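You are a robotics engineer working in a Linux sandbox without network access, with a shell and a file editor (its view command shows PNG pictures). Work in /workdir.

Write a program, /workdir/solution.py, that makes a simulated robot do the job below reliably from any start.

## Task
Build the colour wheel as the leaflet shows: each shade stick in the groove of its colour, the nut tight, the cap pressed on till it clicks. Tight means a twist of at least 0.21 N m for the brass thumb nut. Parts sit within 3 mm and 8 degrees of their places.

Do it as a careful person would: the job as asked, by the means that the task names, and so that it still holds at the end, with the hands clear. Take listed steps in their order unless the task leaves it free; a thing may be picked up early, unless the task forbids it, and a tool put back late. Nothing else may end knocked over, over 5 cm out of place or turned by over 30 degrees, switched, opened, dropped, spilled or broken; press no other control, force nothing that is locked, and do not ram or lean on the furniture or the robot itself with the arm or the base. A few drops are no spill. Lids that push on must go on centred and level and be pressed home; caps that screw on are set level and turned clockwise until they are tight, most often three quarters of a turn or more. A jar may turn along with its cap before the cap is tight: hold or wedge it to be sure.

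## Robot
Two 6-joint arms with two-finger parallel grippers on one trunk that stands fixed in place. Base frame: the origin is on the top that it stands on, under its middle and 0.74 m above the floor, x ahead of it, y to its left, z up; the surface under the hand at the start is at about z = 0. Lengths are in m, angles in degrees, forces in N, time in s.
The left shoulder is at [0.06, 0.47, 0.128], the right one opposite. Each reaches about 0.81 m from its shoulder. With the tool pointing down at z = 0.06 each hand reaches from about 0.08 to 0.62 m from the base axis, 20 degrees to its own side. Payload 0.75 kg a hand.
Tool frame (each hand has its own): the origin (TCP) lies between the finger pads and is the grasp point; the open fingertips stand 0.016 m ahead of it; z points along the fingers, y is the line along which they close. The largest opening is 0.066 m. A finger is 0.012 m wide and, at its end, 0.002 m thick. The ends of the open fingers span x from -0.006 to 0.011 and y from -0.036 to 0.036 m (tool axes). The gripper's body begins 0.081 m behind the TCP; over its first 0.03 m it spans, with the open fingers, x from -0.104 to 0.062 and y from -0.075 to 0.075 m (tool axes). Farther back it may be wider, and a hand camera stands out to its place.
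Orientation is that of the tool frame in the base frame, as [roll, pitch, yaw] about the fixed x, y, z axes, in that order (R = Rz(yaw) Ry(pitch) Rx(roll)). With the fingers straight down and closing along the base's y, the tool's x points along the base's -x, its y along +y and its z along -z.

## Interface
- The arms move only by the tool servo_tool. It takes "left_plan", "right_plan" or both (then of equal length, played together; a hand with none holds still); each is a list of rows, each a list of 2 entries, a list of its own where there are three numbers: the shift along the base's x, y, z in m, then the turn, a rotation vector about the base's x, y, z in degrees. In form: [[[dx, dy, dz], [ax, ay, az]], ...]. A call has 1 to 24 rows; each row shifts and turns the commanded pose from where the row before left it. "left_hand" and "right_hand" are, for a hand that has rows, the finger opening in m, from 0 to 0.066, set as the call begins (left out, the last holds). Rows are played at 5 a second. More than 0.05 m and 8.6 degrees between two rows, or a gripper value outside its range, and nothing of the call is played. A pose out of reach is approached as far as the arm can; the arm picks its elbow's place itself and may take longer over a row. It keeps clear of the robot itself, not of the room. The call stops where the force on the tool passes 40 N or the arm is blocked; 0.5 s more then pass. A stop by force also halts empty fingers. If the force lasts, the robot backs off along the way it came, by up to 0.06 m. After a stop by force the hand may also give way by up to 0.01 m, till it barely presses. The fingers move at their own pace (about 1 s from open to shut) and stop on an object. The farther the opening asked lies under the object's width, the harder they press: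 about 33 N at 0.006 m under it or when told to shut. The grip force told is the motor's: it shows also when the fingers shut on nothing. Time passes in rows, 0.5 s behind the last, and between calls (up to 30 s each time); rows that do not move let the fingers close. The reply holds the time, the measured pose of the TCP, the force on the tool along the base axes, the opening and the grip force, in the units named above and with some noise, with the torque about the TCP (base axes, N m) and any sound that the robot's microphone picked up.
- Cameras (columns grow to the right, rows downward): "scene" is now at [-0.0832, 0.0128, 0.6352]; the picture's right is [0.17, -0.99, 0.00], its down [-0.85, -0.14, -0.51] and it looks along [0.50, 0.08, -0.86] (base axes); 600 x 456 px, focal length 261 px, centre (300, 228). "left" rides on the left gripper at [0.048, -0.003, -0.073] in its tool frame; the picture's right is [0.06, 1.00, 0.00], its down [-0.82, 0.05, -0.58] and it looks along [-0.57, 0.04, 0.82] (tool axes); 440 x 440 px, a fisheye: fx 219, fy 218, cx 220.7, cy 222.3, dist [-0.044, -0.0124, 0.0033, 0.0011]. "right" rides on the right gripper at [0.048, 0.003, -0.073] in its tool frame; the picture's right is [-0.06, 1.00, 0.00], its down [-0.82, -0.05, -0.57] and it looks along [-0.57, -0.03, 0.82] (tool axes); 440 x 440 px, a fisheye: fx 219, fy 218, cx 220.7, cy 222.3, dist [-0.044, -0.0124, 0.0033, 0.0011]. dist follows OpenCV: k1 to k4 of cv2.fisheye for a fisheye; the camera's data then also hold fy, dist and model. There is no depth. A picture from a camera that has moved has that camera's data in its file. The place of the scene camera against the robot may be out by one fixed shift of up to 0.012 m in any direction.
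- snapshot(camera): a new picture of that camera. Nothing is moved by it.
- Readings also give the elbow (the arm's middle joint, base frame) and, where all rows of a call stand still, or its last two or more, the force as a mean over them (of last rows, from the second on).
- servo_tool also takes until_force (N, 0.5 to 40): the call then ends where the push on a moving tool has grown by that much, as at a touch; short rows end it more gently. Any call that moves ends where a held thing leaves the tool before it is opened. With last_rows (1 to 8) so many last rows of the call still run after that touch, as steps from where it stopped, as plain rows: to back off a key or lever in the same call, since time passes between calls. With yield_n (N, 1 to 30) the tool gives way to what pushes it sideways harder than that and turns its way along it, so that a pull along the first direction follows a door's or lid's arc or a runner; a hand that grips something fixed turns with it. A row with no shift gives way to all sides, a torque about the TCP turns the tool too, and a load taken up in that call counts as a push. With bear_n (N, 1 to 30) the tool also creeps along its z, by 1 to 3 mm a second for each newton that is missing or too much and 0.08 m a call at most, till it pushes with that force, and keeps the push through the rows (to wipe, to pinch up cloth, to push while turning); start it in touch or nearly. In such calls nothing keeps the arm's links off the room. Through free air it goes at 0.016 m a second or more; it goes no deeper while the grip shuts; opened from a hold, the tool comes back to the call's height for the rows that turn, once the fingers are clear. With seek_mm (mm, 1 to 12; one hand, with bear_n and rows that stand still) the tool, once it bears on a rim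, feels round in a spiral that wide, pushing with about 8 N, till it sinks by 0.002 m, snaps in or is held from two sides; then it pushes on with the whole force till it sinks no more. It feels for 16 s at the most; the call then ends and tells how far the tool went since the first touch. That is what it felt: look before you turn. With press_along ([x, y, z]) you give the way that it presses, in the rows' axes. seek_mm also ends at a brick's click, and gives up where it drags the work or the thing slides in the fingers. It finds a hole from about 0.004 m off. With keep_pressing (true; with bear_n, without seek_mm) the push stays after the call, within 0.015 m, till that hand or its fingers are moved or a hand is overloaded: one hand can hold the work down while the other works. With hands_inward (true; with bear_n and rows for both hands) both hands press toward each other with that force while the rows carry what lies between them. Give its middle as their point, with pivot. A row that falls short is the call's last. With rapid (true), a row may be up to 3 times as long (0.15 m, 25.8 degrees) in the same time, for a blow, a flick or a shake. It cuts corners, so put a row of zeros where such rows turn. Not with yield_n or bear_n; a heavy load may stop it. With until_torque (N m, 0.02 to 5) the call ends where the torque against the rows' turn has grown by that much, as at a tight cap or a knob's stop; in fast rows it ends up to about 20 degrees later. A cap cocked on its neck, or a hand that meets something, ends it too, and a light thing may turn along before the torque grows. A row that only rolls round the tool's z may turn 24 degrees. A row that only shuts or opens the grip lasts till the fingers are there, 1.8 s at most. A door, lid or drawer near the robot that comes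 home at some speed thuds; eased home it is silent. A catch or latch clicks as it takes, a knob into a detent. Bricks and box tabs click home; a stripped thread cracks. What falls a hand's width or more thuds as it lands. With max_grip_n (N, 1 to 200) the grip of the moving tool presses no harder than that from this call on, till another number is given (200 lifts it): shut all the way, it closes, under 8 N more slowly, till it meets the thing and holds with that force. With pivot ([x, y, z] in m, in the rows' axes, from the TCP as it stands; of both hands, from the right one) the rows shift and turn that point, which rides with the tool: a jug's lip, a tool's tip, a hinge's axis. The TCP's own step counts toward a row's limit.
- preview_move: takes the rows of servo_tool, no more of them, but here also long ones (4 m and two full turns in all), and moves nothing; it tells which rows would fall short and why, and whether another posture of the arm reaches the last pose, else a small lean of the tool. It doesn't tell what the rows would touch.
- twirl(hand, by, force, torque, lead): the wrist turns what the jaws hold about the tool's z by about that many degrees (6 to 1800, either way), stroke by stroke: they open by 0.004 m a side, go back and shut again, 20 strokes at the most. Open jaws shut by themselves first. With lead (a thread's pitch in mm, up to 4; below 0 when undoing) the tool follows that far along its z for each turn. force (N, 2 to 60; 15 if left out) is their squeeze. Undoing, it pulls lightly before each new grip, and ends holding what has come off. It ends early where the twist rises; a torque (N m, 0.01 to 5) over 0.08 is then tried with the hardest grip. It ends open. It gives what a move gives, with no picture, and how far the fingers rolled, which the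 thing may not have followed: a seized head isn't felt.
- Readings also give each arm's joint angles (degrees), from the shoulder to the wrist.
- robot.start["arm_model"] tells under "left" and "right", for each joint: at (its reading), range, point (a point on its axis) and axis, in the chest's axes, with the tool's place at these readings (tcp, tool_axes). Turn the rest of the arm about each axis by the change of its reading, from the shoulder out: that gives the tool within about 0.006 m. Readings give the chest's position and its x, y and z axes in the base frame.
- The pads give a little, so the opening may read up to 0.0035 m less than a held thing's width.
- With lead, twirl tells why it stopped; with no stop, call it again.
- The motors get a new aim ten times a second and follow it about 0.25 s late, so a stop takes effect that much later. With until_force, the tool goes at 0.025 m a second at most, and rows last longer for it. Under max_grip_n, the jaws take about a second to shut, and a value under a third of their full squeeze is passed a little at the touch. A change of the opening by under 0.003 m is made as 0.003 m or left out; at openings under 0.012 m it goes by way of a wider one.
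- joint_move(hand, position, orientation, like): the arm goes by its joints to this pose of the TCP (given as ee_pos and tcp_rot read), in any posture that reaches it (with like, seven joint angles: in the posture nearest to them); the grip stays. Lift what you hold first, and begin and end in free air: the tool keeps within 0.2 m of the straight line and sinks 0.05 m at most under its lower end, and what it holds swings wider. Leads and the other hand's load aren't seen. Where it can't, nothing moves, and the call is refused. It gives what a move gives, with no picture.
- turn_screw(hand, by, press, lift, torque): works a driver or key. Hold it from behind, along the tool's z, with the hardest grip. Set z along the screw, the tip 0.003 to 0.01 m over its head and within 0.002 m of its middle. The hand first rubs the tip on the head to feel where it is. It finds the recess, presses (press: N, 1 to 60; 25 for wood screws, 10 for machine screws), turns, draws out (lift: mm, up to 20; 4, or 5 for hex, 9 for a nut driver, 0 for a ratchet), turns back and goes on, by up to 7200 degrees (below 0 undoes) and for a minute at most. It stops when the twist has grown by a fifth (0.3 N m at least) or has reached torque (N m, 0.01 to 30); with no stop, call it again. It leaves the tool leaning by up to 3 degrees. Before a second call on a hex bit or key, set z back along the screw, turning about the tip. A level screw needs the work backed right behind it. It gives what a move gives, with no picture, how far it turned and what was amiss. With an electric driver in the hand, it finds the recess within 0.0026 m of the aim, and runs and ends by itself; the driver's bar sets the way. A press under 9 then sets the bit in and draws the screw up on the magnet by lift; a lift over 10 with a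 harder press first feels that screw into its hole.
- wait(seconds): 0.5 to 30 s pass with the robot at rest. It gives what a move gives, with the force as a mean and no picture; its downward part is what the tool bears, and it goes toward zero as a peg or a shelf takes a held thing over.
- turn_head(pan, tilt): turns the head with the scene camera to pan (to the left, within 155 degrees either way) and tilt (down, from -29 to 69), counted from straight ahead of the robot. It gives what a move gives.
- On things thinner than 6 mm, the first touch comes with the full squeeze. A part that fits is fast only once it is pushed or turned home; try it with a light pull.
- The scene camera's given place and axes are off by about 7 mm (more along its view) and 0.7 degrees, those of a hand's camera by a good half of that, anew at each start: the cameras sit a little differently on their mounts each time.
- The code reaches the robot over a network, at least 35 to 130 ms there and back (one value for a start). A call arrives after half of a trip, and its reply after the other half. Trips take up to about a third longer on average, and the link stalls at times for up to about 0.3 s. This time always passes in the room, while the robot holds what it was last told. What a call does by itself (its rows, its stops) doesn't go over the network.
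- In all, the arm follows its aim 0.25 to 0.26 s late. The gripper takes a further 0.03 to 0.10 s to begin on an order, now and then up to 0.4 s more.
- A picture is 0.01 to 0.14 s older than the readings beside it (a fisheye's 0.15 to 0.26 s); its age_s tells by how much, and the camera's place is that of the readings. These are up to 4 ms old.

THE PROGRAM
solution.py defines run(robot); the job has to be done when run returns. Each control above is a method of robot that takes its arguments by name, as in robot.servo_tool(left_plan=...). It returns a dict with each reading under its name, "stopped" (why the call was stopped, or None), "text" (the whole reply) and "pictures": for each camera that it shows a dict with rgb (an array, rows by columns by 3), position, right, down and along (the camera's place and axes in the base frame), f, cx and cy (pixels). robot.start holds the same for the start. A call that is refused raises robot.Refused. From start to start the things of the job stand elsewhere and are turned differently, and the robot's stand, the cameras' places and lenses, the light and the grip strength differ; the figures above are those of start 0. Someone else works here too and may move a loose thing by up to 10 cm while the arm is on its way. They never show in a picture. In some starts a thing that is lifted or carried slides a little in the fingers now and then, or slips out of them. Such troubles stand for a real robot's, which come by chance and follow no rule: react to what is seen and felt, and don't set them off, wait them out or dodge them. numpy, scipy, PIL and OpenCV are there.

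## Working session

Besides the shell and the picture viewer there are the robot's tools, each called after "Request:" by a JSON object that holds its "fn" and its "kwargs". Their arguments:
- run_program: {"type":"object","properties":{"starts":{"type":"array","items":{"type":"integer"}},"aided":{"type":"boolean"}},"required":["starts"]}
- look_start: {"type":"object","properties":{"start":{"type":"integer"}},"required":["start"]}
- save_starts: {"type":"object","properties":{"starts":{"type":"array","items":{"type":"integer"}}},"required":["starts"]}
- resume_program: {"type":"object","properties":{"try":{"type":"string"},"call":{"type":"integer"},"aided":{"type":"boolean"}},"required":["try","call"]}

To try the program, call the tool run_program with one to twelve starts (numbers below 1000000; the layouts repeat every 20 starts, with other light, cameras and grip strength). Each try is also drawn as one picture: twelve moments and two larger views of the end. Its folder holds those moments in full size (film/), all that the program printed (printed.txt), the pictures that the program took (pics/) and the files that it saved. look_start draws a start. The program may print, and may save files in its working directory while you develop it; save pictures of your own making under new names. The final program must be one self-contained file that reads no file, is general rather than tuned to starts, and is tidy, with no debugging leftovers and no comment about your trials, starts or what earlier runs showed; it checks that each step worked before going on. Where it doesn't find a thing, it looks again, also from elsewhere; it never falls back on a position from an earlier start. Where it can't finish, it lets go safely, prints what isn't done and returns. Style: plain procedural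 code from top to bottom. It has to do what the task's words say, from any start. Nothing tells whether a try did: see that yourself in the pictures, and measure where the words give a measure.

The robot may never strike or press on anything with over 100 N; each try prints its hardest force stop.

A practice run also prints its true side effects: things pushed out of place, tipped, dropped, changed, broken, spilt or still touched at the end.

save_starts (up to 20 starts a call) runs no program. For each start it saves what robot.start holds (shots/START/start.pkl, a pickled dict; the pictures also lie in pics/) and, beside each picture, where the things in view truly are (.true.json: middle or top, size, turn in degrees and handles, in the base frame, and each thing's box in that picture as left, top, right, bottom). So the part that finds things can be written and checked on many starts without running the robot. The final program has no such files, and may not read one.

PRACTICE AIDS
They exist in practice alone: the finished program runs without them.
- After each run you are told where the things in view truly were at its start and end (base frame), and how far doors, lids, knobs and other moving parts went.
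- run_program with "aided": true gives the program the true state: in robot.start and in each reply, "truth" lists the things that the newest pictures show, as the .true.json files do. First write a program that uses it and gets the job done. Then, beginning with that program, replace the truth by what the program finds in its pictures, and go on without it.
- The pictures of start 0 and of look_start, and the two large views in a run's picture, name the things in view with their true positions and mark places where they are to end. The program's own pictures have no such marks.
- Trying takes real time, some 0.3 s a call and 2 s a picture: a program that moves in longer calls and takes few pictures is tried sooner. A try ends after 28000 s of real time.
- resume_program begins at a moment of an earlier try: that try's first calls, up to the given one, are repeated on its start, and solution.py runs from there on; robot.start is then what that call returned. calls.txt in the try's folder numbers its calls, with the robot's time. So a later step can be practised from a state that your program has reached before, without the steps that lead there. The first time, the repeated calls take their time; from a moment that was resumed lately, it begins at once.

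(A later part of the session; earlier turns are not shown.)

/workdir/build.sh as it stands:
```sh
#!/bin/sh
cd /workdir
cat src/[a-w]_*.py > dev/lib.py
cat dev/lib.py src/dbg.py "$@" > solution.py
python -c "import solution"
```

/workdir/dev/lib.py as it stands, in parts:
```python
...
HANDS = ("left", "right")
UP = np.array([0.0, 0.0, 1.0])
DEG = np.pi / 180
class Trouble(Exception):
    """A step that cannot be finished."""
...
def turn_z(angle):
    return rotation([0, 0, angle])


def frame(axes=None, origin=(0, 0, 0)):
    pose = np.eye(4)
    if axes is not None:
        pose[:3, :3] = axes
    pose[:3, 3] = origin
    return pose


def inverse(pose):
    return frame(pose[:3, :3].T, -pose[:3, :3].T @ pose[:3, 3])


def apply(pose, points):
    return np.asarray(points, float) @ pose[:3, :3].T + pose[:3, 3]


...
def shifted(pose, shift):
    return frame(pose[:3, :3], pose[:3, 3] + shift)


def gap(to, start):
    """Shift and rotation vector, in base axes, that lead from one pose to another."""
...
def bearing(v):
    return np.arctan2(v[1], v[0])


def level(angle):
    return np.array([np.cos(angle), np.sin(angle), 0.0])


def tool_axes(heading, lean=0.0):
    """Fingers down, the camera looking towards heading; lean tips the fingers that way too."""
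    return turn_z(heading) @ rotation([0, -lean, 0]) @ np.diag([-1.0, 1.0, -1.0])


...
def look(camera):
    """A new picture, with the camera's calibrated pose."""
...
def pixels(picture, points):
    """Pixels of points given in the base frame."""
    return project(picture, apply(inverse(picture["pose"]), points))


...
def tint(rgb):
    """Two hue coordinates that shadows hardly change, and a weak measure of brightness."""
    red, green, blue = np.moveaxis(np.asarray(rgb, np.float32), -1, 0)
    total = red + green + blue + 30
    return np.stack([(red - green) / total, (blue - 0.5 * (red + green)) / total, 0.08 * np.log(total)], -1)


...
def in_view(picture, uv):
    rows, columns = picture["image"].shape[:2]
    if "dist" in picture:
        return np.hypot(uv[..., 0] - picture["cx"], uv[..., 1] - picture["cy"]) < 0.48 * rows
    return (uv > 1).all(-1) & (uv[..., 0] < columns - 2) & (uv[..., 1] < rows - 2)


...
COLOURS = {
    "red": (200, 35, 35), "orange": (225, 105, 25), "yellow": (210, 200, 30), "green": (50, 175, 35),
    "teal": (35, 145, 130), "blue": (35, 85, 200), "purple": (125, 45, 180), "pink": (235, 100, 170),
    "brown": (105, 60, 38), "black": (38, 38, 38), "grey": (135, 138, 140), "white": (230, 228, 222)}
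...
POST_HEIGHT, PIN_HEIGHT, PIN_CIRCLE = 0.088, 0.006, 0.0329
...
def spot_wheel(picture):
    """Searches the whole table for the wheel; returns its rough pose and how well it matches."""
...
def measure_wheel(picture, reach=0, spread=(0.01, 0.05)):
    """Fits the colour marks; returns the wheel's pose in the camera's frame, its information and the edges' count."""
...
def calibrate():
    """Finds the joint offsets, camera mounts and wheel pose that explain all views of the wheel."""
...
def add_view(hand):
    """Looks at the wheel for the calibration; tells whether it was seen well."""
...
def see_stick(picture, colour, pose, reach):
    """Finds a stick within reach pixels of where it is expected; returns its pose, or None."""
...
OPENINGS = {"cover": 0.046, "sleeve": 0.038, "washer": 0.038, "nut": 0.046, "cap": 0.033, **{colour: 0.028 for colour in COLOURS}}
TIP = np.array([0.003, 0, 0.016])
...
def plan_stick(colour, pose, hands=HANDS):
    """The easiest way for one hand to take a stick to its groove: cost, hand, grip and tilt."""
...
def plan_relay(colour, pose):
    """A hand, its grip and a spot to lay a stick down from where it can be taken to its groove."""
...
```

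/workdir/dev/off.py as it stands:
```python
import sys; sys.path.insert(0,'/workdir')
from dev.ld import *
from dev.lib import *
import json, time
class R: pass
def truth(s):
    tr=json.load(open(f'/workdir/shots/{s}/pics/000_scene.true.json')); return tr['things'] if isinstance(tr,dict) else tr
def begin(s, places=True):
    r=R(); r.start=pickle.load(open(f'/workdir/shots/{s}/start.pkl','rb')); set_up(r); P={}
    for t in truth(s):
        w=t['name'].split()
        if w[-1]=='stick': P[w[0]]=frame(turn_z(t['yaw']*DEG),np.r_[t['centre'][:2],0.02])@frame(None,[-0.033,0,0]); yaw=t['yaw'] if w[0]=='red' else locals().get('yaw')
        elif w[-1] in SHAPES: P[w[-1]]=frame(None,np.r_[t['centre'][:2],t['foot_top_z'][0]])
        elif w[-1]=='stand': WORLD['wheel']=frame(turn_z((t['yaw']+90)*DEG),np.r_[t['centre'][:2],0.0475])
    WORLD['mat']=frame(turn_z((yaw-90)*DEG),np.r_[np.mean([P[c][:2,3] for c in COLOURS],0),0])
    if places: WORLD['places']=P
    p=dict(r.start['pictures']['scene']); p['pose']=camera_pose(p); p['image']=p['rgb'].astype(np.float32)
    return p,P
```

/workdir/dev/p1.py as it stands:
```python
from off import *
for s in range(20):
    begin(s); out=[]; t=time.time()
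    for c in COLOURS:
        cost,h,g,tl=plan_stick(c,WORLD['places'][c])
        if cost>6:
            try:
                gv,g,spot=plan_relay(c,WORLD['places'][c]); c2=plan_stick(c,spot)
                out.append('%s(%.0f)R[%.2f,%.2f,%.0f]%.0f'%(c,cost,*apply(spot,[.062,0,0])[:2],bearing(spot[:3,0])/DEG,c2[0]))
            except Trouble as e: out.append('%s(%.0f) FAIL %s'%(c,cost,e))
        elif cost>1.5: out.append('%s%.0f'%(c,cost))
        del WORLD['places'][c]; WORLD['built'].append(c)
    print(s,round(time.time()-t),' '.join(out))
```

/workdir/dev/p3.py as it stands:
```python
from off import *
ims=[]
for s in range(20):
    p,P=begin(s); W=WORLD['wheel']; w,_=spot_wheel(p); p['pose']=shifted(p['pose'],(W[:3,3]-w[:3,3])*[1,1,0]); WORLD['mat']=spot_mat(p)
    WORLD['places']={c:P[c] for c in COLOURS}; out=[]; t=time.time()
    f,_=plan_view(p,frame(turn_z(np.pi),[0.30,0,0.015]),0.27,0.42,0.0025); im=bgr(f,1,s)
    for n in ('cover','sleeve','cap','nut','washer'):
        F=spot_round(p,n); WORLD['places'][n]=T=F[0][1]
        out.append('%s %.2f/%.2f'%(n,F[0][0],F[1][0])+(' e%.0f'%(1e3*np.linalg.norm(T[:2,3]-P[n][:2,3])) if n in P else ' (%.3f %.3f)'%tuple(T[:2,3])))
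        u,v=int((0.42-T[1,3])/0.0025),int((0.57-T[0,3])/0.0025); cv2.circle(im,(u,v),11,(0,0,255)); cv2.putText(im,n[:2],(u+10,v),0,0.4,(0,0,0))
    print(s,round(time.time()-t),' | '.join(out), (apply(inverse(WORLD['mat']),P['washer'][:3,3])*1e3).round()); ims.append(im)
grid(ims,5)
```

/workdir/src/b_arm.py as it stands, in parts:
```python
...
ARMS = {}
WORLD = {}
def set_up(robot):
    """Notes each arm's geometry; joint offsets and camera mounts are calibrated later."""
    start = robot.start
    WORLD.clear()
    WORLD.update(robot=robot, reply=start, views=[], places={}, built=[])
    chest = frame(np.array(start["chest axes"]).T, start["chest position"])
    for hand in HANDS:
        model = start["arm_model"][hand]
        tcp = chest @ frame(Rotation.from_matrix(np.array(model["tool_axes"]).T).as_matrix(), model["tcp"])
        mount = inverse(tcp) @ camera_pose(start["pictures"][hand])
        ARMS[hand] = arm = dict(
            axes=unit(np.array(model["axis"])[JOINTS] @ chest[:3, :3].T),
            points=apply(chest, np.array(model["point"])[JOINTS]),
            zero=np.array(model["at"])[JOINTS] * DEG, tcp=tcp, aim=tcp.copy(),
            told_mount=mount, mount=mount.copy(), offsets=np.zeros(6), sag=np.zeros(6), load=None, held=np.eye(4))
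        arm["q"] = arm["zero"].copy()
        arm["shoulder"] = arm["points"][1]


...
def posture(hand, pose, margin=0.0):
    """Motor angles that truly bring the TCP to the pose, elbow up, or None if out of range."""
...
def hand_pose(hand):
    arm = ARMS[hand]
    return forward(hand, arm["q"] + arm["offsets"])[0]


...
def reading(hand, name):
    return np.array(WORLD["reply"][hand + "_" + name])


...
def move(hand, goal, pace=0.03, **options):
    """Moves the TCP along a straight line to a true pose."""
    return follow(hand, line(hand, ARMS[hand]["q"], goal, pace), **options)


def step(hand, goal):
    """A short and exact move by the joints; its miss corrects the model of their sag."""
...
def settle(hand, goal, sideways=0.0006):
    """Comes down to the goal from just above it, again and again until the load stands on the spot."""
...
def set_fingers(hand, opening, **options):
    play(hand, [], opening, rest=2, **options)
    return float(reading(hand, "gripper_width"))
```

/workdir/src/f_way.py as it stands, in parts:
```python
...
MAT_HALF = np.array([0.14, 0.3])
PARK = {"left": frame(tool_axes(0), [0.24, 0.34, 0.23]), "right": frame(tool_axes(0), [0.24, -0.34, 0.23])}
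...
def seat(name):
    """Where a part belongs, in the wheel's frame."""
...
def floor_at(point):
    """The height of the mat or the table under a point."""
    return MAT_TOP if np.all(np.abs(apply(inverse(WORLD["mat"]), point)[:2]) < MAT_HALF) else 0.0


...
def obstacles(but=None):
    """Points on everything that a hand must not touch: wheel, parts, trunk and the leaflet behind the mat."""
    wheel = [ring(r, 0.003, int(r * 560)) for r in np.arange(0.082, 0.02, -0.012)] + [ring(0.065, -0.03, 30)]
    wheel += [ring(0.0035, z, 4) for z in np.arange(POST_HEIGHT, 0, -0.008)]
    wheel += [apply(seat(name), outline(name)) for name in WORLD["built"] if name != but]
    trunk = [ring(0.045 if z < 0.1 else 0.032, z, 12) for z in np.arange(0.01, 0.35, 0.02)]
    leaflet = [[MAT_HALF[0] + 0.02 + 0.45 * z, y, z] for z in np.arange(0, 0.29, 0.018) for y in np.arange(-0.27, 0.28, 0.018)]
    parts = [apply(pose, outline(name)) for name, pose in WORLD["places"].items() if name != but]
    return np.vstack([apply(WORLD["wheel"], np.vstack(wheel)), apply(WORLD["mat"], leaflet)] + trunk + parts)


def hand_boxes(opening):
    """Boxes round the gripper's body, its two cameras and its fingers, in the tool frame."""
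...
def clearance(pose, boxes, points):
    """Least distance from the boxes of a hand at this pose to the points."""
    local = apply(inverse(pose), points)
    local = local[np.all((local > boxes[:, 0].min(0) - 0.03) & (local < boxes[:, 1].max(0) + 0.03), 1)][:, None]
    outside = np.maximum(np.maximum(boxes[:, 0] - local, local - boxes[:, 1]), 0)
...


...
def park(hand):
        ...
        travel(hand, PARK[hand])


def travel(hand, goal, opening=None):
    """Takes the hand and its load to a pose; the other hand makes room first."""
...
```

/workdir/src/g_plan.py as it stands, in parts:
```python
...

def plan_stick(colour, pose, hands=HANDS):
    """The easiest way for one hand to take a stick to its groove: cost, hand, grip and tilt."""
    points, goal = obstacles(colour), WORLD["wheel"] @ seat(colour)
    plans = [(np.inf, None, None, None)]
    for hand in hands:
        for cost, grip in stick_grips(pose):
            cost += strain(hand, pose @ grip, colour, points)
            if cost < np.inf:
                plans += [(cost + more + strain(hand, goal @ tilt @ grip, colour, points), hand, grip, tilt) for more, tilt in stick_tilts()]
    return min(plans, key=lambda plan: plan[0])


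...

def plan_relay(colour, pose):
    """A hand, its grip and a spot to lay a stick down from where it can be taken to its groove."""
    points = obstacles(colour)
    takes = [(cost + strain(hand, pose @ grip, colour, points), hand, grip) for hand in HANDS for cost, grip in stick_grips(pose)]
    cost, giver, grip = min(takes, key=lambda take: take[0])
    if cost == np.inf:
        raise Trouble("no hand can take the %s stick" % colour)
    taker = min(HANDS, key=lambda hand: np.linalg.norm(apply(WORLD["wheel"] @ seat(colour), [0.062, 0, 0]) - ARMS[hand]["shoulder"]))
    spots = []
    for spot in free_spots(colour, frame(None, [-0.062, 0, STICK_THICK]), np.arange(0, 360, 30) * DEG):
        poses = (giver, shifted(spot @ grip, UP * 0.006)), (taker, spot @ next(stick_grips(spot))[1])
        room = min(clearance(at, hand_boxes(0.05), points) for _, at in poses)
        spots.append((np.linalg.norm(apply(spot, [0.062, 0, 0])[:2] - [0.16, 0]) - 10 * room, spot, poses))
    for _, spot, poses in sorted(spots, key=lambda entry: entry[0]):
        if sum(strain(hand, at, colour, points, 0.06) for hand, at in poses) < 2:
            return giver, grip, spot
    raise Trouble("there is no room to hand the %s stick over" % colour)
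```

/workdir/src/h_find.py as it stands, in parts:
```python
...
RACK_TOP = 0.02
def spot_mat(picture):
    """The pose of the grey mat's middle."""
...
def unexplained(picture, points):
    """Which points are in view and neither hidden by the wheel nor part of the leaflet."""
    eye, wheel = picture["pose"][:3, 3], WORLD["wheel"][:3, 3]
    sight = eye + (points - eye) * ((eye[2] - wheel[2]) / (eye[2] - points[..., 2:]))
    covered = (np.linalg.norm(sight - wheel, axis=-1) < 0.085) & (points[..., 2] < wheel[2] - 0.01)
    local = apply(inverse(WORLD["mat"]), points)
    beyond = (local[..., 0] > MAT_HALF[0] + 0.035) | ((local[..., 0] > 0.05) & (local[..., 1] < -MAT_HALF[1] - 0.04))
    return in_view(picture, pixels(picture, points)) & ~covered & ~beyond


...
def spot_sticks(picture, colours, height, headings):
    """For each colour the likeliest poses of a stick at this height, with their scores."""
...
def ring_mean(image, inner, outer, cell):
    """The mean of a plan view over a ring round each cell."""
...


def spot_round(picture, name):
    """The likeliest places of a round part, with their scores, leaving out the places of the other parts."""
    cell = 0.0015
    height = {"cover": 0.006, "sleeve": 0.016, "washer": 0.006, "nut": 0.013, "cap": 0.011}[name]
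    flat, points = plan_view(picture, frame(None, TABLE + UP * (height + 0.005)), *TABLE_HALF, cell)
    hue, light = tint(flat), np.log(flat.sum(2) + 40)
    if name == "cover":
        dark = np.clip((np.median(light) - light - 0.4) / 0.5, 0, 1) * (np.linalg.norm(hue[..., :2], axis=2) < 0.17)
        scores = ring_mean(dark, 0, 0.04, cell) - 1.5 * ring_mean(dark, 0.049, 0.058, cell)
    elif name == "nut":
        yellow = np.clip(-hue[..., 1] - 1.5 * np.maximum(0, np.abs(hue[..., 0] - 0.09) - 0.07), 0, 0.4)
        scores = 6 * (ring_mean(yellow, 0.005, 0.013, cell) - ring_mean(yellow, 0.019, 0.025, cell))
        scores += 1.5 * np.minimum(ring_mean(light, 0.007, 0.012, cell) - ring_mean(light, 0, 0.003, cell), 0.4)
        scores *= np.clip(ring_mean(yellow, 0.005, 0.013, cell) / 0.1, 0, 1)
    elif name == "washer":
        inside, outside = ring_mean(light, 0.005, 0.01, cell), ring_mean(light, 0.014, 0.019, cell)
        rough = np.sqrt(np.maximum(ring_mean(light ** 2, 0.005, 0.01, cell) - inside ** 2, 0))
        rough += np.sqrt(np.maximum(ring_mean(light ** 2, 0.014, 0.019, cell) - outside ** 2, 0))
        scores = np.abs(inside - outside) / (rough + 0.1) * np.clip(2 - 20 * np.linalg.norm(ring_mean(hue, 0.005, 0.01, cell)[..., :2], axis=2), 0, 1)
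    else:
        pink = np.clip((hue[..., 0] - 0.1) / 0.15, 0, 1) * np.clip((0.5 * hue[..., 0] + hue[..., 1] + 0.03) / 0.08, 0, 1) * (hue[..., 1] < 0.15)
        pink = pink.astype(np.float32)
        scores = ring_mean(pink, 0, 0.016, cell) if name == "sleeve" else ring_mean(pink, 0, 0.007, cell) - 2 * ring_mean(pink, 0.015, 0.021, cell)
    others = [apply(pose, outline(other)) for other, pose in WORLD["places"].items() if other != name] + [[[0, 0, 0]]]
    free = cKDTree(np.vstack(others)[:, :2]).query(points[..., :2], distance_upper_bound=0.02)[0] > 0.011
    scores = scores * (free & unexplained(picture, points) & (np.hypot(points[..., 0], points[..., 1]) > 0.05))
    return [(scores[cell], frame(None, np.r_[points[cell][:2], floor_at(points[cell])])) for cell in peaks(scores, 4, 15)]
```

```bash
cd /workdir; python - <<'E'
s=open('src/h_find.py').read()
s=s.replace('"sleeve": 0.016, "washer": 0.006','"sleeve": 0.025, "washer": 0.008')
s=s.replace('''        scores = 6 * (ring_mean(yellow, 0.005, 0.013, cell) - ring_mean(yellow, 0.019, 0.025, cell))
        scores += 1.5 * np.minimum(ring_mean(light, 0.007, 0.012, cell) - ring_mean(light, 0, 0.003, cell), 0.4)
        scores *= np.clip(ring_mean(yellow, 0.005, 0.013, cell) / 0.1, 0, 1)''','''        face = ring_mean(light, 0.007, 0.012, cell)
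        glint = np.clip(face - ring_mean(light, 0.019, 0.025, cell) - 0.1, 0, 0.3) * (face - ring_mean(light, 0, 0.003, cell) > 0.15)
        scores = 6 * (ring_mean(yellow, 0.005, 0.013, cell) - ring_mean(yellow, 0.019, 0.025, cell)) + 5 * glint
        scores += 1.5 * np.minimum(face - ring_mean(light, 0, 0.003, cell), 0.4)
        scores *= np.clip(ring_mean(yellow, 0.005, 0.013, cell) / 0.08, 0, 1)''')
s=s.replace('''    return [(scores[cell], frame(''','''    if name == "washer":
        scores *= np.all(np.abs(apply(inverse(WORLD["mat"]), points)[..., :2]) < MAT_HALF - 0.02, 2)
    return [(scores[cell], frame(''')
open('src/h_find.py','w').write(s)
s=open('src/f_way.py').read()
s=s.replace('''np.vstack(wheel)), apply(WORLD["mat"], leaflet)] + trunk + parts)''','''np.vstack(wheel)), apply(WORLD["mat"], leaflet)] + trunk + parts + WORLD["rails"])''').replace("wheel, parts, trunk and the leaflet behind the mat","wheel, parts, racks, trunk and the leaflet behind the mat")
open('src/f_way.py','w').write(s)
s=open('src/b_arm.py').read()
s=s.replace("places={}, built=[])","places={}, built=[], rails=[])")
open('src/b_arm.py','w').write(s)
E
cat > src/i_ready.py <<'E'


def look_over():
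    """A picture from the head with the hands out of the way, shifted so that it agrees with the hands' view of the wheel."""
    for hand in HANDS:
        park(hand)
    picture = look("scene")
    picture["pose"] = shifted(picture["pose"], WORLD["scene shift"])
    return picture


def calibrate_hand(hand):
    """Shows the wheel to a hand's camera from several sides."""
    for turn, back, height, lean in ((0, 0.11, 0.19, 0), (0, 0.03, 0.19, 25), (-50, 0.11, 0.17, 0), (-65, 0.1, 0.11, 0), (0, 0.1, 0.1, 0),
                                     (0, 0.12, 0.11, -15), (0, 0.08, 0.11, 25), (60, 0.1, 0.11, 0), (50, 0.07, 0.16, 15)):
        centre = WORLD["wheel"][:3, 3]
        heading = bearing(centre - ARMS[hand]["shoulder"]) + turn * DEG
        goal = frame(tool_axes(heading, lean * DEG), np.r_[centre[:2], height] - back * level(heading))
        if posture(hand, goal, 2 * DEG) is not None and clearance(goal, hand_boxes(0.066), obstacles()) > 0.02:
            travel(hand, goal)
            if add_view(hand):
                calibrate()
    if sum(view[0] == hand for view in WORLD["views"]) < 4:
        raise Trouble("the %s hand's camera does not see the wheel well" % hand)


def read_rack(hand):
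    """Looks down on the sticks on this hand's side of the mat and notes where each colour lies."""
    side = np.sign(ARMS[hand]["shoulder"][1])
    heading = bearing(WORLD["mat"][:3, 0]) + side * 90 * DEG
    travel(hand, frame(tool_axes(heading, -8 * DEG), apply(WORLD["mat"], [0, side * 0.27, 0.14])))
    picture = look(hand)
    missing = [colour for colour in COLOURS if colour not in WORLD["places"]]
    for colour, guesses in spot_sticks(picture, missing, RACK_TOP, [heading]).items():
        for score, guess in guesses[:3]:
            pose = see_stick(picture, colour, guess, 4) if score > 0.4 and side * apply(inverse(WORLD["mat"]), guess[:3, 3])[1] > 0.1 else None
            if pose is not None:
                WORLD["places"][colour] = pose
                WORLD["rails"].append(apply(pose, [[x, y, -0.002] for x in (0.004, 0.038) for y in (-0.018, -0.006, 0.006, 0.018)]))
                break


def get_ready():
    """Finds the mat and the wheel, calibrates the hands on the wheel and notes where the parts lie."""
    for hand in HANDS:
        move(hand, PARK[hand])
        step(hand, PARK[hand])
    picture = look("scene")
    WORLD["mat"] = spot_mat(picture)
    WORLD["wheel"], score = spot_wheel(picture)
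    rough = WORLD["wheel"][:3, 3]
    for hand in HANDS:
        calibrate_hand(hand)
    WORLD["scene shift"] = (WORLD["wheel"][:3, 3] - rough) * [1, 1, 0]
    WORLD["mat"] = shifted(WORLD["mat"], WORLD["scene shift"])
    picture["pose"] = shifted(picture["pose"], WORLD["scene shift"])
    for hand in HANDS[::-1]:
        read_rack(hand)
    for name in ("cover", "sleeve", "cap", "nut", "washer"):
        WORLD["places"][name] = spot_round(picture, name)[0][1]
E
cat > src/j_sticks.py <<'E'


# ---------------------------------------------------------------- handling sticks

def flattened(pose):
    """The pose with its slight tilt left out; a marked tilt is kept."""
    return frame(turn_z(bearing(pose[:3, 0])), pose[:3, 3]) if pose[2, 2] > np.cos(5 * DEG) else pose


def look_at_stick(hand, colour, reach):
    """Measures a loose stick anew from where the hand stands."""
    pose = see_stick(look(hand), colour, WORLD["places"][colour], reach)
    if pose is None:
        del WORLD["places"][colour]
        raise Trouble("the %s stick is not where it was" % colour)
    WORLD["places"][colour] = flattened(pose)
    return WORLD["places"][colour]


def look_at_held_stick(hand):
    """Measures how the stick sits in the fingers; returns the picture."""
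    arm, picture = ARMS[hand], look(hand)
    pose = see_stick(picture, arm["load"], hand_pose(hand) @ arm["held"], 24)
    if pose is None or reading(hand, "gripper_width") < 0.006:
        raise Trouble("the %s stick is not in the fingers as it should be" % arm["load"])
    arm["held"] = inverse(hand_pose(hand)) @ pose
    return picture


def look_at_wheel(picture):
    """The wheel's pose as this close picture shows it."""
    pose, _, count = measure_wheel(picture, 0, (0.002, 0.008))
    if count < 45 or np.linalg.norm(gap(picture["pose"] @ pose, WORLD["wheel"])[:3]) > 0.002:
        other, _, more = measure_wheel(picture, 24, (0.004, 0.02))
        pose, count = (other, more) if more > count else (pose, count)
    if count < 30:
        raise Trouble("the wheel is not where it was")
    pose = picture["pose"] @ pose
    shift = gap(pose, WORLD["wheel"])
    if np.linalg.norm(shift[:2]) > 0.003 or abs(shift[5]) > 2 * DEG:
        WORLD["wheel"] = frame(turn_z(shift[5]) @ WORLD["wheel"][:3, :3], WORLD["wheel"][:3, 3] + shift[:3] * [1, 1, 0])
    return pose


def take_stick(hand, colour, grip):
    """Picks a stick up by its nail."""
    arm = ARMS[hand]
    travel(hand, shifted(WORLD["places"][colour] @ grip, UP * 0.03), OPENINGS[colour])
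    pose = look_at_stick(hand, colour, 30)
    step(hand, shifted(pose @ grip, UP * 0.012))
    pose = look_at_stick(hand, colour, 8)
    step(hand, pose @ grip)
    width = set_fingers(hand, 0.0, max_grip_n=18)
    if not 0.008 < width < 0.016:
        raise Trouble("the fingers missed the %s stick" % colour)
    arm.update(load=colour, held=inverse(hand_pose(hand)) @ WORLD["places"].pop(colour))
    move(hand, shifted(hand_pose(hand), UP * 0.016), 0.008)
    look_at_held_stick(hand)


def let_go(hand):
    """Opens the fingers and lifts them clear; returns the pose at which the load was left."""
    arm = ARMS[hand]
    pose = hand_pose(hand) @ arm["held"]
    set_fingers(hand, OPENINGS[arm["load"]])
    arm.update(load=None, held=np.eye(4))
    move(hand, shifted(hand_pose(hand), UP * 0.02), 0.01)
    return pose


def lay_stick(hand, spot):
    """Lays the held stick down at a free spot."""
    arm, colour = ARMS[hand], ARMS[hand]["load"]
    travel(hand, shifted(spot @ inverse(arm["held"]), UP * 0.025))
    look_at_held_stick(hand)
    goal = spot @ inverse(arm["held"])
    step(hand, shifted(goal, UP * max(0.001, floor_at(spot[:3, 3]) + 0.001 - apply(goal, TIP)[2])))
    let_go(hand)
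    WORLD["places"][colour] = spot
    look_at_stick(hand, colour, 24)


def seat_stick(hand, tilt):
    """Lowers the held stick's hole over its pin, lets go and checks that it lies in its groove."""
    arm, colour = ARMS[hand], ARMS[hand]["load"]
    travel(hand, shifted(WORLD["wheel"] @ seat(colour) @ tilt @ inverse(arm["held"]), UP * 0.022))
    lowered = False
    for _ in range(8):
        goal = look_at_wheel(look_at_held_stick(hand)) @ seat(colour) @ tilt
        miss = gap(goal, hand_pose(hand) @ arm["held"])
        aside, above = np.linalg.norm(miss[:2]), -miss[2]
        if lowered and aside < 0.0016 and above < 0.003:
            break
        if lowered:
            move(hand, shifted(hand_pose(hand), UP * 0.013), 0.007)
        elif aside < 0.0008 and above < 0.011:
            step(hand, shifted(goal @ inverse(arm["held"]), UP * 0.0003))
        else:
            settle(hand, shifted(goal @ inverse(arm["held"]), UP * (PIN_HEIGHT + 0.002)))
        lowered = not lowered and aside < 0.0008 and above < 0.011
    else:
        raise Trouble("the %s stick does not go over its pin" % colour)
    WORLD["places"][colour] = let_go(hand)
    picture = look(hand)
    pose = see_stick(picture, colour, goal @ inverse(tilt), 12)
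    if pose is None:
        raise Trouble("the %s stick is not seen in its groove" % colour)
    miss = gap(inverse(look_at_wheel(picture) @ seat(colour)) @ pose, np.eye(4))
    if np.linalg.norm(miss[:2]) > 0.0018 or miss[2] > 0.002 or abs(miss[5]) > 5 * DEG or np.linalg.norm(miss[3:5]) > 6 * DEG:
        WORLD["places"][colour] = pose
        raise Trouble("the %s stick does not lie in its groove" % colour)
    del WORLD["places"][colour]
    WORLD["built"].append(colour)


def build_stick(colour):
    """Brings a stick to its groove, by way of the table if it has to change hands."""
    cost, hand, grip, tilt = plan_stick(colour, WORLD["places"][colour])
    if cost > 4:
        giver, grip, spot = plan_relay(colour, WORLD["places"][colour])
        take_stick(giver, colour, grip)
        lay_stick(giver, spot)
        cost, hand, grip, tilt = plan_stick(colour, WORLD["places"][colour])
    if hand is None:
        raise Trouble("no hand can bring the %s stick to its groove" % colour)
    take_stick(hand, colour, grip)
    seat_stick(hand, tilt)
E
cat > src/dbg.py <<'E'

# ---------------------------------------------------------------- debugging
import pickle, time, traceback
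np.set_printoptions(precision=2, suppress=True, linewidth=220)
LOG = []; TRACE = []
def mm(T): return (T[:3, 3] * 1e3).round(1)
def eul(T): return Rotation.from_matrix(T[:3, :3]).as_euler("xyz", True).round(1)
def ps(T): return "None" if T is None else "%s %s" % (mm(T), eul(T))
def tr(*a): TRACE.append("[%.0f] " % WORLD["reply"]["time"] + " ".join(map(str, a)))
def say(*a): tr(*a); print(TRACE[-1])
def er(h, goal):
    e = gap(goal, hand_pose(h)); return "err %s %s F %s" % ((e[:3] * 1e3).round(1), (e[3:] / DEG).round(1), reading(h, "force"))
def extra(r):
    return [l for l in r["text"].split("\n") if not l.startswith(("left_", "right_", "chest", "head pan", "time:", "stops so far", "left joints allow", "right joints allow"))]
def snap(): return pickle.dumps(({k: v for k, v in WORLD.items() if k not in ("robot", "reply")}, ARMS))
def restore(robot, blob):
    w, a = pickle.loads(blob); WORLD.clear(); WORLD.update(w, robot=robot, reply=robot.start); ARMS.update(a)
def wrap_fn(name, after):
    f = globals()[name]
    def g(*a, **k):
        r = f(*a, **k); after(r, *a, **k); return r
    globals()[name] = g
CALLS = [0]
def _looked(p, camera):
    CALLS[0] += 1
    LOG.append(dict(pic={k: v for k, v in p.items() if k != "image"}, camera=camera, time=WORLD["reply"]["time"], state=snap(), call=CALLS[0])); tr("look", len(LOG) - 1, camera, "call", CALLS[0])
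def _noted(r, _):
    CALLS[0] += 1
    if extra(r) or r["stopped"]: tr("   !", r["stopped"], extra(r))
wrap_fn("look", _looked); wrap_fn("note", _noted)
wrap_fn("step", lambda r, h, g: tr("   step", er(h, g)))
wrap_fn("travel", lambda r, h, g, *a: tr("  travel", h, ps(g), er(h, g)))
wrap_fn("set_fingers", lambda r, h, o, **k: tr("   fingers", o, r, reading(h, "grip_force")))
wrap_fn("see_stick", lambda r, p, c, T, reach: tr("   see", c, None if r is None else ps(inverse(T) @ r), "at", ps(r)))
wrap_fn("measure_wheel", lambda r, p, *a: tr("   wheel", ps(inverse(WORLD["wheel"]) @ p["pose"] @ r[0]), r[2]))
wrap_fn("look_at_held_stick", lambda r, h: tr("   held", ps(ARMS[h]["held"]), "in seat", ps(inverse(WORLD["wheel"] @ seat(ARMS[h]["load"])) @ hand_pose(h) @ ARMS[h]["held"])))
wrap_fn("plan_stick", lambda r, c, T: tr("PLAN", c, round(r[0], 1), r[1], ps(r[2]), ps(r[3])))
def save():
    pickle.dump(dict(log=LOG, state=snap()), open("log.pkl", "wb")); open("trace.txt", "w").write("\n".join(TRACE) + "\n")
E
cat > src/x6.py <<'E'
def run(robot):
    set_up(robot)
    try:
        get_ready(); say("ready", ps(WORLD["wheel"]), len(WORLD["places"]))
        for n, T in WORLD["places"].items(): tr(n, ps(T))
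        bad = 0
        for colour in COLOURS:
            try:
                build_stick(colour)
            except Trouble as e:
                say("TROUBLE", colour, e); bad += 1
                for h in HANDS:
                    if ARMS[h]["load"]: raise
                    set_fingers(h, 0.028); move(h, shifted(hand_pose(h), UP * 0.02))
                if bad > 2: raise
        for h in HANDS: park(h)
        look("scene"); say("built", len(WORLD["built"]))
    except Exception:
        traceback.print_exc()
    save()
E
./build.sh src/x6.py; cd dev; python p3.py | awk -F'|' '{print $2,$4,$5}' | cut -c1-110; python p1.py
```

```text
 sleeve 0.75/0.48 e7   nut 2.01/0.80 (0.186 -0.045)   washer 1.32/0.60 e2 [  -2. -148.   16.]
 sleeve 0.68/0.34 e5   nut 1.54/0.51 (0.160 -0.075)   washer 1.31/0.68 e5 [  -4. -149.   16.]
 sleeve 0.74/0.46 e8   nut 1.54/0.70 (0.321 0.323)   washer 1.20/0.77 e9 [  -1. -143.   16.]
 sleeve 0.71/0.33 e8   nut 2.14/0.69 (0.153 -0.016)   washer 0.94/0.62 e8 [  -5. -152.   16.]
 sleeve 0.73/0.45 e3   nut 2.13/0.89 (0.289 0.177)   washer 1.22/0.58 e1 [  -0. -152.   16.]
 sleeve 0.66/0.30 e2   nut 1.97/1.18 (0.252 0.048)   washer 1.38/0.80 e5 [  -1. -148.   16.]
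 sleeve 0.74/0.41 e9   nut 2.17/0.81 (0.169 0.065)   washer 1.01/0.57 e5 [  -2. -148.   16.]
 sleeve 0.70/0.35 e3   nut 2.14/0.74 (0.201 0.176)   washer 1.22/0.60 e2 [  -0. -152.   16.]
 sleeve 0.71/0.34 e5   nut 2.11/2.03 (0.286 0.164)   washer 1.27/0.68 e6 [  -3. -152.   16.]
 sleeve 0.72/0.41 e4   nut 2.32/2.11 (0.028 0.359)   washer 1.25/0.71 e7 [  -7. -148.   16.]
 sleeve 0.65/0.36 e5   nut 1.57/1.22 (0.100 -0.166)   washer 1.32/0.73 e5 [  -1. -151.   16.]
 sleeve 0.64/0.25 e1   nut 1.86/0.61 (0.301 0.129)   washer 1.35/0.84 e3 [  -0. -152.   16.]
 sleeve 0.68/0.31 e2   nut 2.00/0.79 (0.276 0.177)   washer 1.41/0.70 e4 [  -2. -155.   16.]
 sleeve 0.76/0.36 e5   nut 1.82/1.32 (0.148 -0.118)   washer 0.20/0.19 e125 [  -5. -151.   16.]
 sleeve 0.67/0.32 e12   nut 1.14/0.80 (0.162 -0.103)   washer 1.24/0.61 e4 [  -3. -149.   16.]
 sleeve 0.74/0.44 e9   nut 1.53/0.65 (0.088 0.159)   washer 1.32/0.64 e6 [  -3. -149.   16.]
 sleeve 0.74/0.43 e10   nut 1.99/0.74 (0.147 0.128)   washer 1.16/0.75 e8 [  -5. -149.   16.]
 sleeve 0.69/0.26 e2   nut 2.07/0.83 (0.196 0.068)   washer 1.01/0.59 e6 [  -7. -145.   16.]
 sleeve 0.67/0.33 e4   nut 1.79/0.81 (0.214 0.110)   washer 1.28/0.63 e3 [   2. -151.   16.]
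 sleeve 0.75/0.40 e5   nut 2.19/0.68 (0.145 -0.027)   washer 1.01/0.58 e6 [   1. -145.   16.]
0 3 yellow(10)R[0.15,-0.00,30]0 grey(10)R[0.15,-0.00,0]0
1 3 red4 yellow(inf)R[0.16,-0.00,0]0 teal3 brown2 grey(inf)R[0.16,-0.00,0]0 white2
2 3 red4 yellow(inf)R[0.16,-0.00,0]0 teal3 brown2 grey(inf)R[0.16,-0.00,0]0 white2
3 2 yellow(inf)R[0.16,0.12,90]3 black3 grey2
4 3 orange(8)R[0.13,-0.08,60]0 white(6)R[0.10,-0.10,-60]4
5 5 red(inf)R[0.16,-0.00,0]1 yellow(inf)R[0.16,-0.00,0]0 teal(inf)R[0.16,-0.00,0]1 purple3 white(7)R[0.16,-0.00,0]3
6 1 red2 yellow(inf)R[0.16,0.08,120]0 teal4
7 4 red4 yellow(9)R[0.10,0.14,-60]4 white(6)R[0.34,-0.02,180]4
8 2 yellow(10)R[0.15,-0.00,30]0 grey3
9 6 red(inf)R[0.16,-0.00,0]1 yellow(inf)R[0.16,-0.00,0]0 teal(inf)R[0.16,-0.00,0]1 purple3 white(7)R[0.16,-0.00,0]3
10 1 red2 black2 white4
11 5 red(9)R[0.13,0.14,-90]4 pink(7)R[0.12,-0.16,90]4 black6 grey(6)R[0.35,0.02,-30]6
12 3 red3 orange2 yellow(inf)R[0.16,-0.00,0]0 teal2 pink2 brown4 grey(inf)R[0.16,-0.00,0]0
13 1 
14 2 red2 yellow(11)R[0.15,-0.00,30]0 teal3 grey3
15 2 yellow(10)R[0.15,-0.00,30]0 grey3
16 1 
17 2 yellow4 grey(10)R[0.15,-0.04,0]0
18 2 yellow3 teal3 black(inf)R[0.13,0.08,-60]0
19 1 red2 yellow(inf)R[0.16,0.08,120]0 teal4
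```

```bash
cd /workdir; python - <<'E'
s=open('src/h_find.py').read()
s=s.replace('''    hue, light = tint(flat), np.log(flat.sum(2) + 40)
''','''    allowed = unexplained(picture, points)
    on_mat = np.all(np.abs(apply(inverse(WORLD["mat"]), points)[..., :2]) < MAT_HALF - 0.02, 2)
    if (allowed & on_mat).any():
        flat = flat * (np.array([140, 144, 150], np.float32) / np.median(flat[allowed & on_mat] + 1, 0))
    hue, light = tint(flat), np.log(flat.sum(2) + 40)
''')
s=s.replace('''    scores = scores * (free & unexplained(picture, points) & (np.hypot(points[..., 0], points[..., 1]) > 0.05))
    if name == "washer":
        scores *= np.all(np.abs(apply(inverse(WORLD["mat"]), points)[..., :2]) < MAT_HALF - 0.02, 2)
''','''    scores = scores * (free & allowed) * (np.where(on_mat, 1, 0.4) if name == "washer" else 1)
''')
s=s.replace('''    return in_view(picture, pixels(picture, points)) & ~covered & ~beyond''','''    for foot, radius in [(ARMS[hand]["shoulder"], 0.15) for hand in HANDS] + [(np.zeros(3), 0.05)]:
        covered |= np.linalg.norm((points - foot)[..., :2], axis=-1) < radius
    return in_view(picture, pixels(picture, points)) & ~covered & ~beyond''').replace("neither hidden by the wheel nor part of the leaflet","neither hidden by the wheel nor taken up by the robot, the leaflet or the basket")
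s=s.replace(" + [[[0, 0, 0]]]"," + [np.zeros((1, 3))]")
open('src/h_find.py','w').write(s)
s=open('src/j_sticks.py').read()
s=s.replace('''    if cost > 4:
        giver''','''    if cost > 4 and (hand is None or hand != nearer_hand(colour)):
        giver''')
open('src/j_sticks.py','w').write(s)
s=open('src/g_plan.py').read()
s=s.replace('''    taker = min(HANDS, key=lambda hand: np.linalg.norm(apply(WORLD["wheel"] @ seat(colour), [0.062, 0, 0]) - ARMS[hand]["shoulder"]))
    spots = []''','''    taker, spots = nearer_hand(colour), []''').replace('''def plan_relay(''','''def nearer_hand(colour):
    return min(HANDS, key=lambda hand: np.linalg.norm(apply(WORLD["wheel"] @ seat(colour), [0.062, 0, 0]) - ARMS[hand]["shoulder"]))


def plan_relay(''').replace("def plan_stick(colour, pose, hands=HANDS):","def plan_stick(colour, pose):").replace("for hand in hands:","for hand in HANDS:")
open('src/g_plan.py','w').write(s)
E
./build.sh src/x6.py; cd dev; python p3.py | awk -F'|' '{print $2,$3,$4,$5}' | sed 's/([^)]*)//g; s/\[.*//' | paste - -
```

```text
 sleeve 0.71/0.42 e5   cap 0.88/0.59    nut 1.96/0.65    washer 1.32/0.60 e2 	 sleeve 0.68/0.34 e5   cap 0.86/0.65    nut 1.54/0.49    washer 1.31/0.68 e5 
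 sleeve 0.69/0.40 e8   cap 0.66/0.62    nut 1.59/0.58    washer 1.20/0.77 e9 	 sleeve 0.66/0.26 e7   cap 0.78/0.65    nut 2.08/0.39    washer 0.94/0.62 e8 
 sleeve 0.68/0.38 e1   cap 0.83/0.65    nut 2.06/0.82    washer 1.22/0.58 e1 	 sleeve 0.59/0.26 e2   cap 0.66/0.62    nut 1.89/0.79    washer 1.38/0.80 e5 
 sleeve 0.71/0.43 e13   cap 1.00/0.40    nut 2.14/0.69    washer 1.02/0.57 e5 	 sleeve 0.67/0.32 e4   cap 0.92/0.63    nut 2.10/0.60    washer 1.23/0.60 e2 
 sleeve 0.68/0.29 e4   cap 0.76/0.65    nut 2.03/0.58    washer 1.27/0.68 e6 	 sleeve 0.68/0.32 e1   cap 0.91/0.60    nut 2.05/1.44    washer 1.25/0.71 e7 
 sleeve 0.67/0.38 e5   cap 0.93/0.65    nut 1.56/1.28    washer 1.32/0.73 e5 	 sleeve 0.59/0.23 e1   cap 0.77/0.66    nut 1.80/0.43    washer 1.34/0.83 e3 
 sleeve 0.67/0.30 e2   cap 0.80/0.63    nut 1.96/0.79    washer 1.41/0.70 e4 	 sleeve 0.65/0.24 e2   cap 0.72/0.53    nut 2.00/0.75    washer 1.02/0.59 e5 
 sleeve 0.63/0.30 e12   cap 0.87/0.42    nut 0.74/0.71    washer 1.24/0.61 e4 	 sleeve 0.71/0.38 e7   cap 0.89/0.63    nut 1.56/0.65    washer 1.32/0.64 e6 
 sleeve 0.69/0.38 e10   cap 0.85/0.64    nut 1.96/0.43    washer 1.17/0.75 e8 	 sleeve 0.66/0.26 e2   cap 0.84/0.61    nut 2.03/0.66    washer 1.01/0.59 e6 
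 sleeve 0.64/0.28 e5   cap 0.87/0.67    nut 1.78/0.65    washer 1.28/0.63 e3 	 sleeve 0.73/0.35 e3   cap 0.82/0.62    nut 2.14/0.45    washer 1.01/0.58 e6 
```

Request:
{"fn": "run_program", "kwargs": {"starts": [0,5,7]}}

```text
start 0: the program ran to its end; ended at 72 s after 48 calls; force stops 0; side effects: none; picture: runs/015_start0/film.png
truly, at the start (base frame, m): wheel stand middle [0.319, 0.002, 0.071], turned -91.0 degrees; red shade stick middle [0.347, 0.253, 0.019], turned 89.0 degrees; orange shade stick middle [0.379, -0.227, 0.019], turned -91.0 degrees; yellow shade stick middle [0.215, 0.256, 0.019], turned 89.0 degrees; green shade stick middle [0.247, -0.224, 0.019], turned -91.0 degrees; teal shade stick middle [0.435, 0.251, 0.019], turned 89.0 degrees; blue shade stick middle [0.291, -0.225, 0.019], turned -91.0 degrees; purple shade stick middle [0.259, 0.255, 0.019], turned 89.0 degrees; pink shade stick middle [0.423, -0.228, 0.019], turned -91.0 degrees; brown shade stick middle [0.203, -0.223, 0.019], turned -91.0 degrees; black shade stick middle [0.391, 0.252, 0.019], turned 89.0 degrees; grey shade stick middle [0.335, -0.226, 0.019], turned -91.0 degrees; white shade stick middle [0.303, 0.254, 0.019], turned 89.0 degrees; black wheel cover middle [0.393, 0.147, 0.019], turned -91.0 degrees; pink grip sleeve middle [0.446, -0.154, 0.026], turned 139.0 degrees; wide washer middle [0.316, -0.136, 0.017], turned -91.0 degrees
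truly, at the end (base frame, m): wheel stand middle [0.319, 0.002, 0.071], turned -91.0 degrees; red shade stick middle [0.347, 0.253, 0.019], turned 89.0 degrees; orange shade stick middle [0.379, -0.227, 0.019], turned -91.0 degrees; yellow shade stick middle [0.215, 0.256, 0.019], turned 89.0 degrees; green shade stick middle [0.247, -0.224, 0.019], turned -91.0 degrees; teal shade stick middle [0.435, 0.251, 0.019], turned 89.0 degrees; blue shade stick middle [0.291, -0.225, 0.019], turned -91.0 degrees; purple shade stick middle [0.259, 0.255, 0.019], turned 89.0 degrees; pink shade stick middle [0.423, -0.228, 0.019], turned -91.0 degrees; brown shade stick middle [0.203, -0.223, 0.019], turned -91.0 degrees; black shade stick middle [0.391, 0.252, 0.019], turned 89.0 degrees; grey shade stick middle [0.335, -0.226, 0.019], turned -91.0 degrees; white shade stick middle [0.303, 0.254, 0.019], turned 89.0 degrees; black wheel cover middle [0.393, 0.147, 0.019], turned -91.0 degrees; pink grip sleeve middle [0.446, -0.154, 0.026], turned 139.0 degrees; wide washer middle [0.316, -0.136, 0.017], turned -91.0 degrees
[71] ready [315.2   2.8  57.4] [ 0.2 -0.1 -1.6] 11
Traceback (most recent call last):
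  File "solution.py", line 1192, in run
    build_stick(colour)
    ~~~~~~~~~~~^^^^^^^^
  File "solution.py", line 1135, in build_stick
    cost, hand, grip, tilt = plan_stick(colour, WORLD["places"][colour])
                                                ~~~~~~~~~~~~~~~^^^^^^^^
KeyError: 'red'

start 5: the program ran to its end; ended at 70 s after 48 calls; force stops 0; side effects: none; picture: runs/015_start5/film.png
truly, at the start (base frame, m): wheel stand middle [0.365, -0.052, 0.071], turned -90.0 degrees; red shade stick middle [0.387, 0.2, 0.019], turned 90.0 degrees; orange shade stick middle [0.431, -0.28, 0.019], turned -90.0 degrees; yellow shade stick middle [0.255, 0.2, 0.019], turned 90.0 degrees; green shade stick middle [0.299, -0.28, 0.019], turned -90.0 degrees; teal shade stick middle [0.475, 0.2, 0.019], turned 90.0 degrees; blue shade stick middle [0.343, -0.28, 0.019], turned -90.0 degrees; purple shade stick middle [0.299, 0.2, 0.019], turned 90.0 degrees; pink shade stick middle [0.475, -0.28, 0.019], turned -90.0 degrees; brown shade stick middle [0.255, -0.28, 0.019], turned -90.0 degrees; black shade stick middle [0.431, 0.2, 0.019], turned 90.0 degrees; grey shade stick middle [0.387, -0.28, 0.019], turned -90.0 degrees; white shade stick middle [0.343, 0.2, 0.019], turned 90.0 degrees; black wheel cover middle [0.435, 0.095, 0.019], turned -90.0 degrees; pink grip sleeve middle [0.426, -0.165, 0.026], turned 88.0 degrees; wide washer middle [0.365, -0.19, 0.017], turned -90.0 degrees
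truly, at the end (base frame, m): wheel stand middle [0.365, -0.052, 0.071], turned -90.0 degrees; red shade stick middle [0.387, 0.2, 0.019], turned 90.0 degrees; orange shade stick middle [0.431, -0.28, 0.019], turned -90.0 degrees; yellow shade stick middle [0.255, 0.2, 0.019], turned 90.0 degrees; green shade stick middle [0.299, -0.28, 0.019], turned -90.0 degrees; teal shade stick middle [0.475, 0.2, 0.019], turned 90.0 degrees; blue shade stick middle [0.343, -0.28, 0.019], turned -90.0 degrees; purple shade stick middle [0.299, 0.2, 0.019], turned 90.0 degrees; pink shade stick middle [0.475, -0.28, 0.019], turned -90.0 degrees; brown shade stick middle [0.255, -0.28, 0.019], turned -90.0 degrees; black shade stick middle [0.431, 0.2, 0.019], turned 90.0 degrees; grey shade stick middle [0.387, -0.28, 0.019], turned -90.0 degrees; white shade stick middle [0.343, 0.2, 0.019], turned 90.0 degrees; black wheel cover middle [0.435, 0.095, 0.019], turned -90.0 degrees; pink grip sleeve middle [0.426, -0.165, 0.026], turned 88.0 degrees; brass thumb nut middle [0.245, 0.05, 0.016], turned -45.0 degrees
[70] ready [369.9 -53.9  56.9] [-0.2 -0.4 -0.5] 11
Traceback (most recent call last):
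  File "solution.py", line 1192, in run
    build_stick(colour)
    ~~~~~~~~~~~^^^^^^^^
  File "solution.py", line 1135, in build_stick
    cost, hand, grip, tilt = plan_stick(colour, WORLD["places"][colour])
                                                ~~~~~~~~~~~~~~~^^^^^^^^
KeyError: 'red'

start 7: the program ran to its end; ended at 60 s after 38 calls; force stops 0; side effects: none; picture: runs/015_start7/film.png
truly, at the start (base frame, m): wheel stand middle [0.193, 0.003, 0.071], turned 75.0 degrees; red shade stick middle [0.337, 0.25, 0.019], turned 90.0 degrees; orange shade stick middle [0.381, -0.23, 0.019], turned -90.0 degrees; yellow shade stick middle [0.205, 0.25, 0.019], turned 90.0 degrees; green shade stick middle [0.249, -0.23, 0.019], turned -90.0 degrees; teal shade stick middle [0.425, 0.25, 0.019], turned 90.0 degrees; blue shade stick middle [0.293, -0.23, 0.019], turned -90.0 degrees; purple shade stick middle [0.249, 0.25, 0.019], turned 90.0 degrees; pink shade stick middle [0.425, -0.23, 0.019], turned -90.0 degrees; brown shade stick middle [0.205, -0.23, 0.019], turned -90.0 degrees; black shade stick middle [0.381, 0.25, 0.019], turned 90.0 degrees; grey shade stick middle [0.337, -0.23, 0.019], turned -90.0 degrees; white shade stick middle [0.293, 0.25, 0.019], turned 90.0 degrees; black wheel cover middle [0.392, 0.061, 0.019], turned 30.0 degrees; pink grip sleeve middle [0.361, -0.095, 0.026], turned 68.0 degrees; wide washer middle [0.315, -0.14, 0.017], turned -90.0 degrees
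truly, at the end (base frame, m): wheel stand middle [0.193, 0.003, 0.071], turned 75.0 degrees; red shade stick middle [0.337, 0.25, 0.019], turned 90.0 degrees; orange shade stick middle [0.381, -0.23, 0.019], turned -90.0 degrees; yellow shade stick middle [0.205, 0.25, 0.019], turned 90.0 degrees; green shade stick middle [0.249, -0.23, 0.019], turned -90.0 degrees; teal shade stick middle [0.425, 0.25, 0.019], turned 90.0 degrees; blue shade stick middle [0.293, -0.23, 0.019], turned -90.0 degrees; purple shade stick middle [0.249, 0.25, 0.019], turned 90.0 degrees; pink shade stick middle [0.425, -0.23, 0.019], turned -90.0 degrees; brown shade stick middle [0.205, -0.23, 0.019], turned -90.0 degrees; black shade stick middle [0.381, 0.25, 0.019], turned 90.0 degrees; grey shade stick middle [0.337, -0.23, 0.019], turned -90.0 degrees; white shade stick middle [0.293, 0.25, 0.019], turned 90.0 degrees; black wheel cover middle [0.392, 0.061, 0.019], turned 30.0 degrees; pink grip sleeve middle [0.361, -0.095, 0.026], turned 68.0 degrees; wide washer middle [0.315, -0.14, 0.017], turned -90.0 degrees
[60] ready [187.7   5.8  73. ] [ -0.2   0.4 164.8] 10
Traceback (most recent call last):
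  File "solution.py", line 1192, in run
    build_stick(colour)
    ~~~~~~~~~~~^^^^^^^^
  File "solution.py", line 1135, in build_stick
    cost, hand, grip, tilt = plan_stick(colour, WORLD["places"][colour])
                                                ~~~~~~~~~~~~~~~^^^^^^^^
KeyError: 'red'
```

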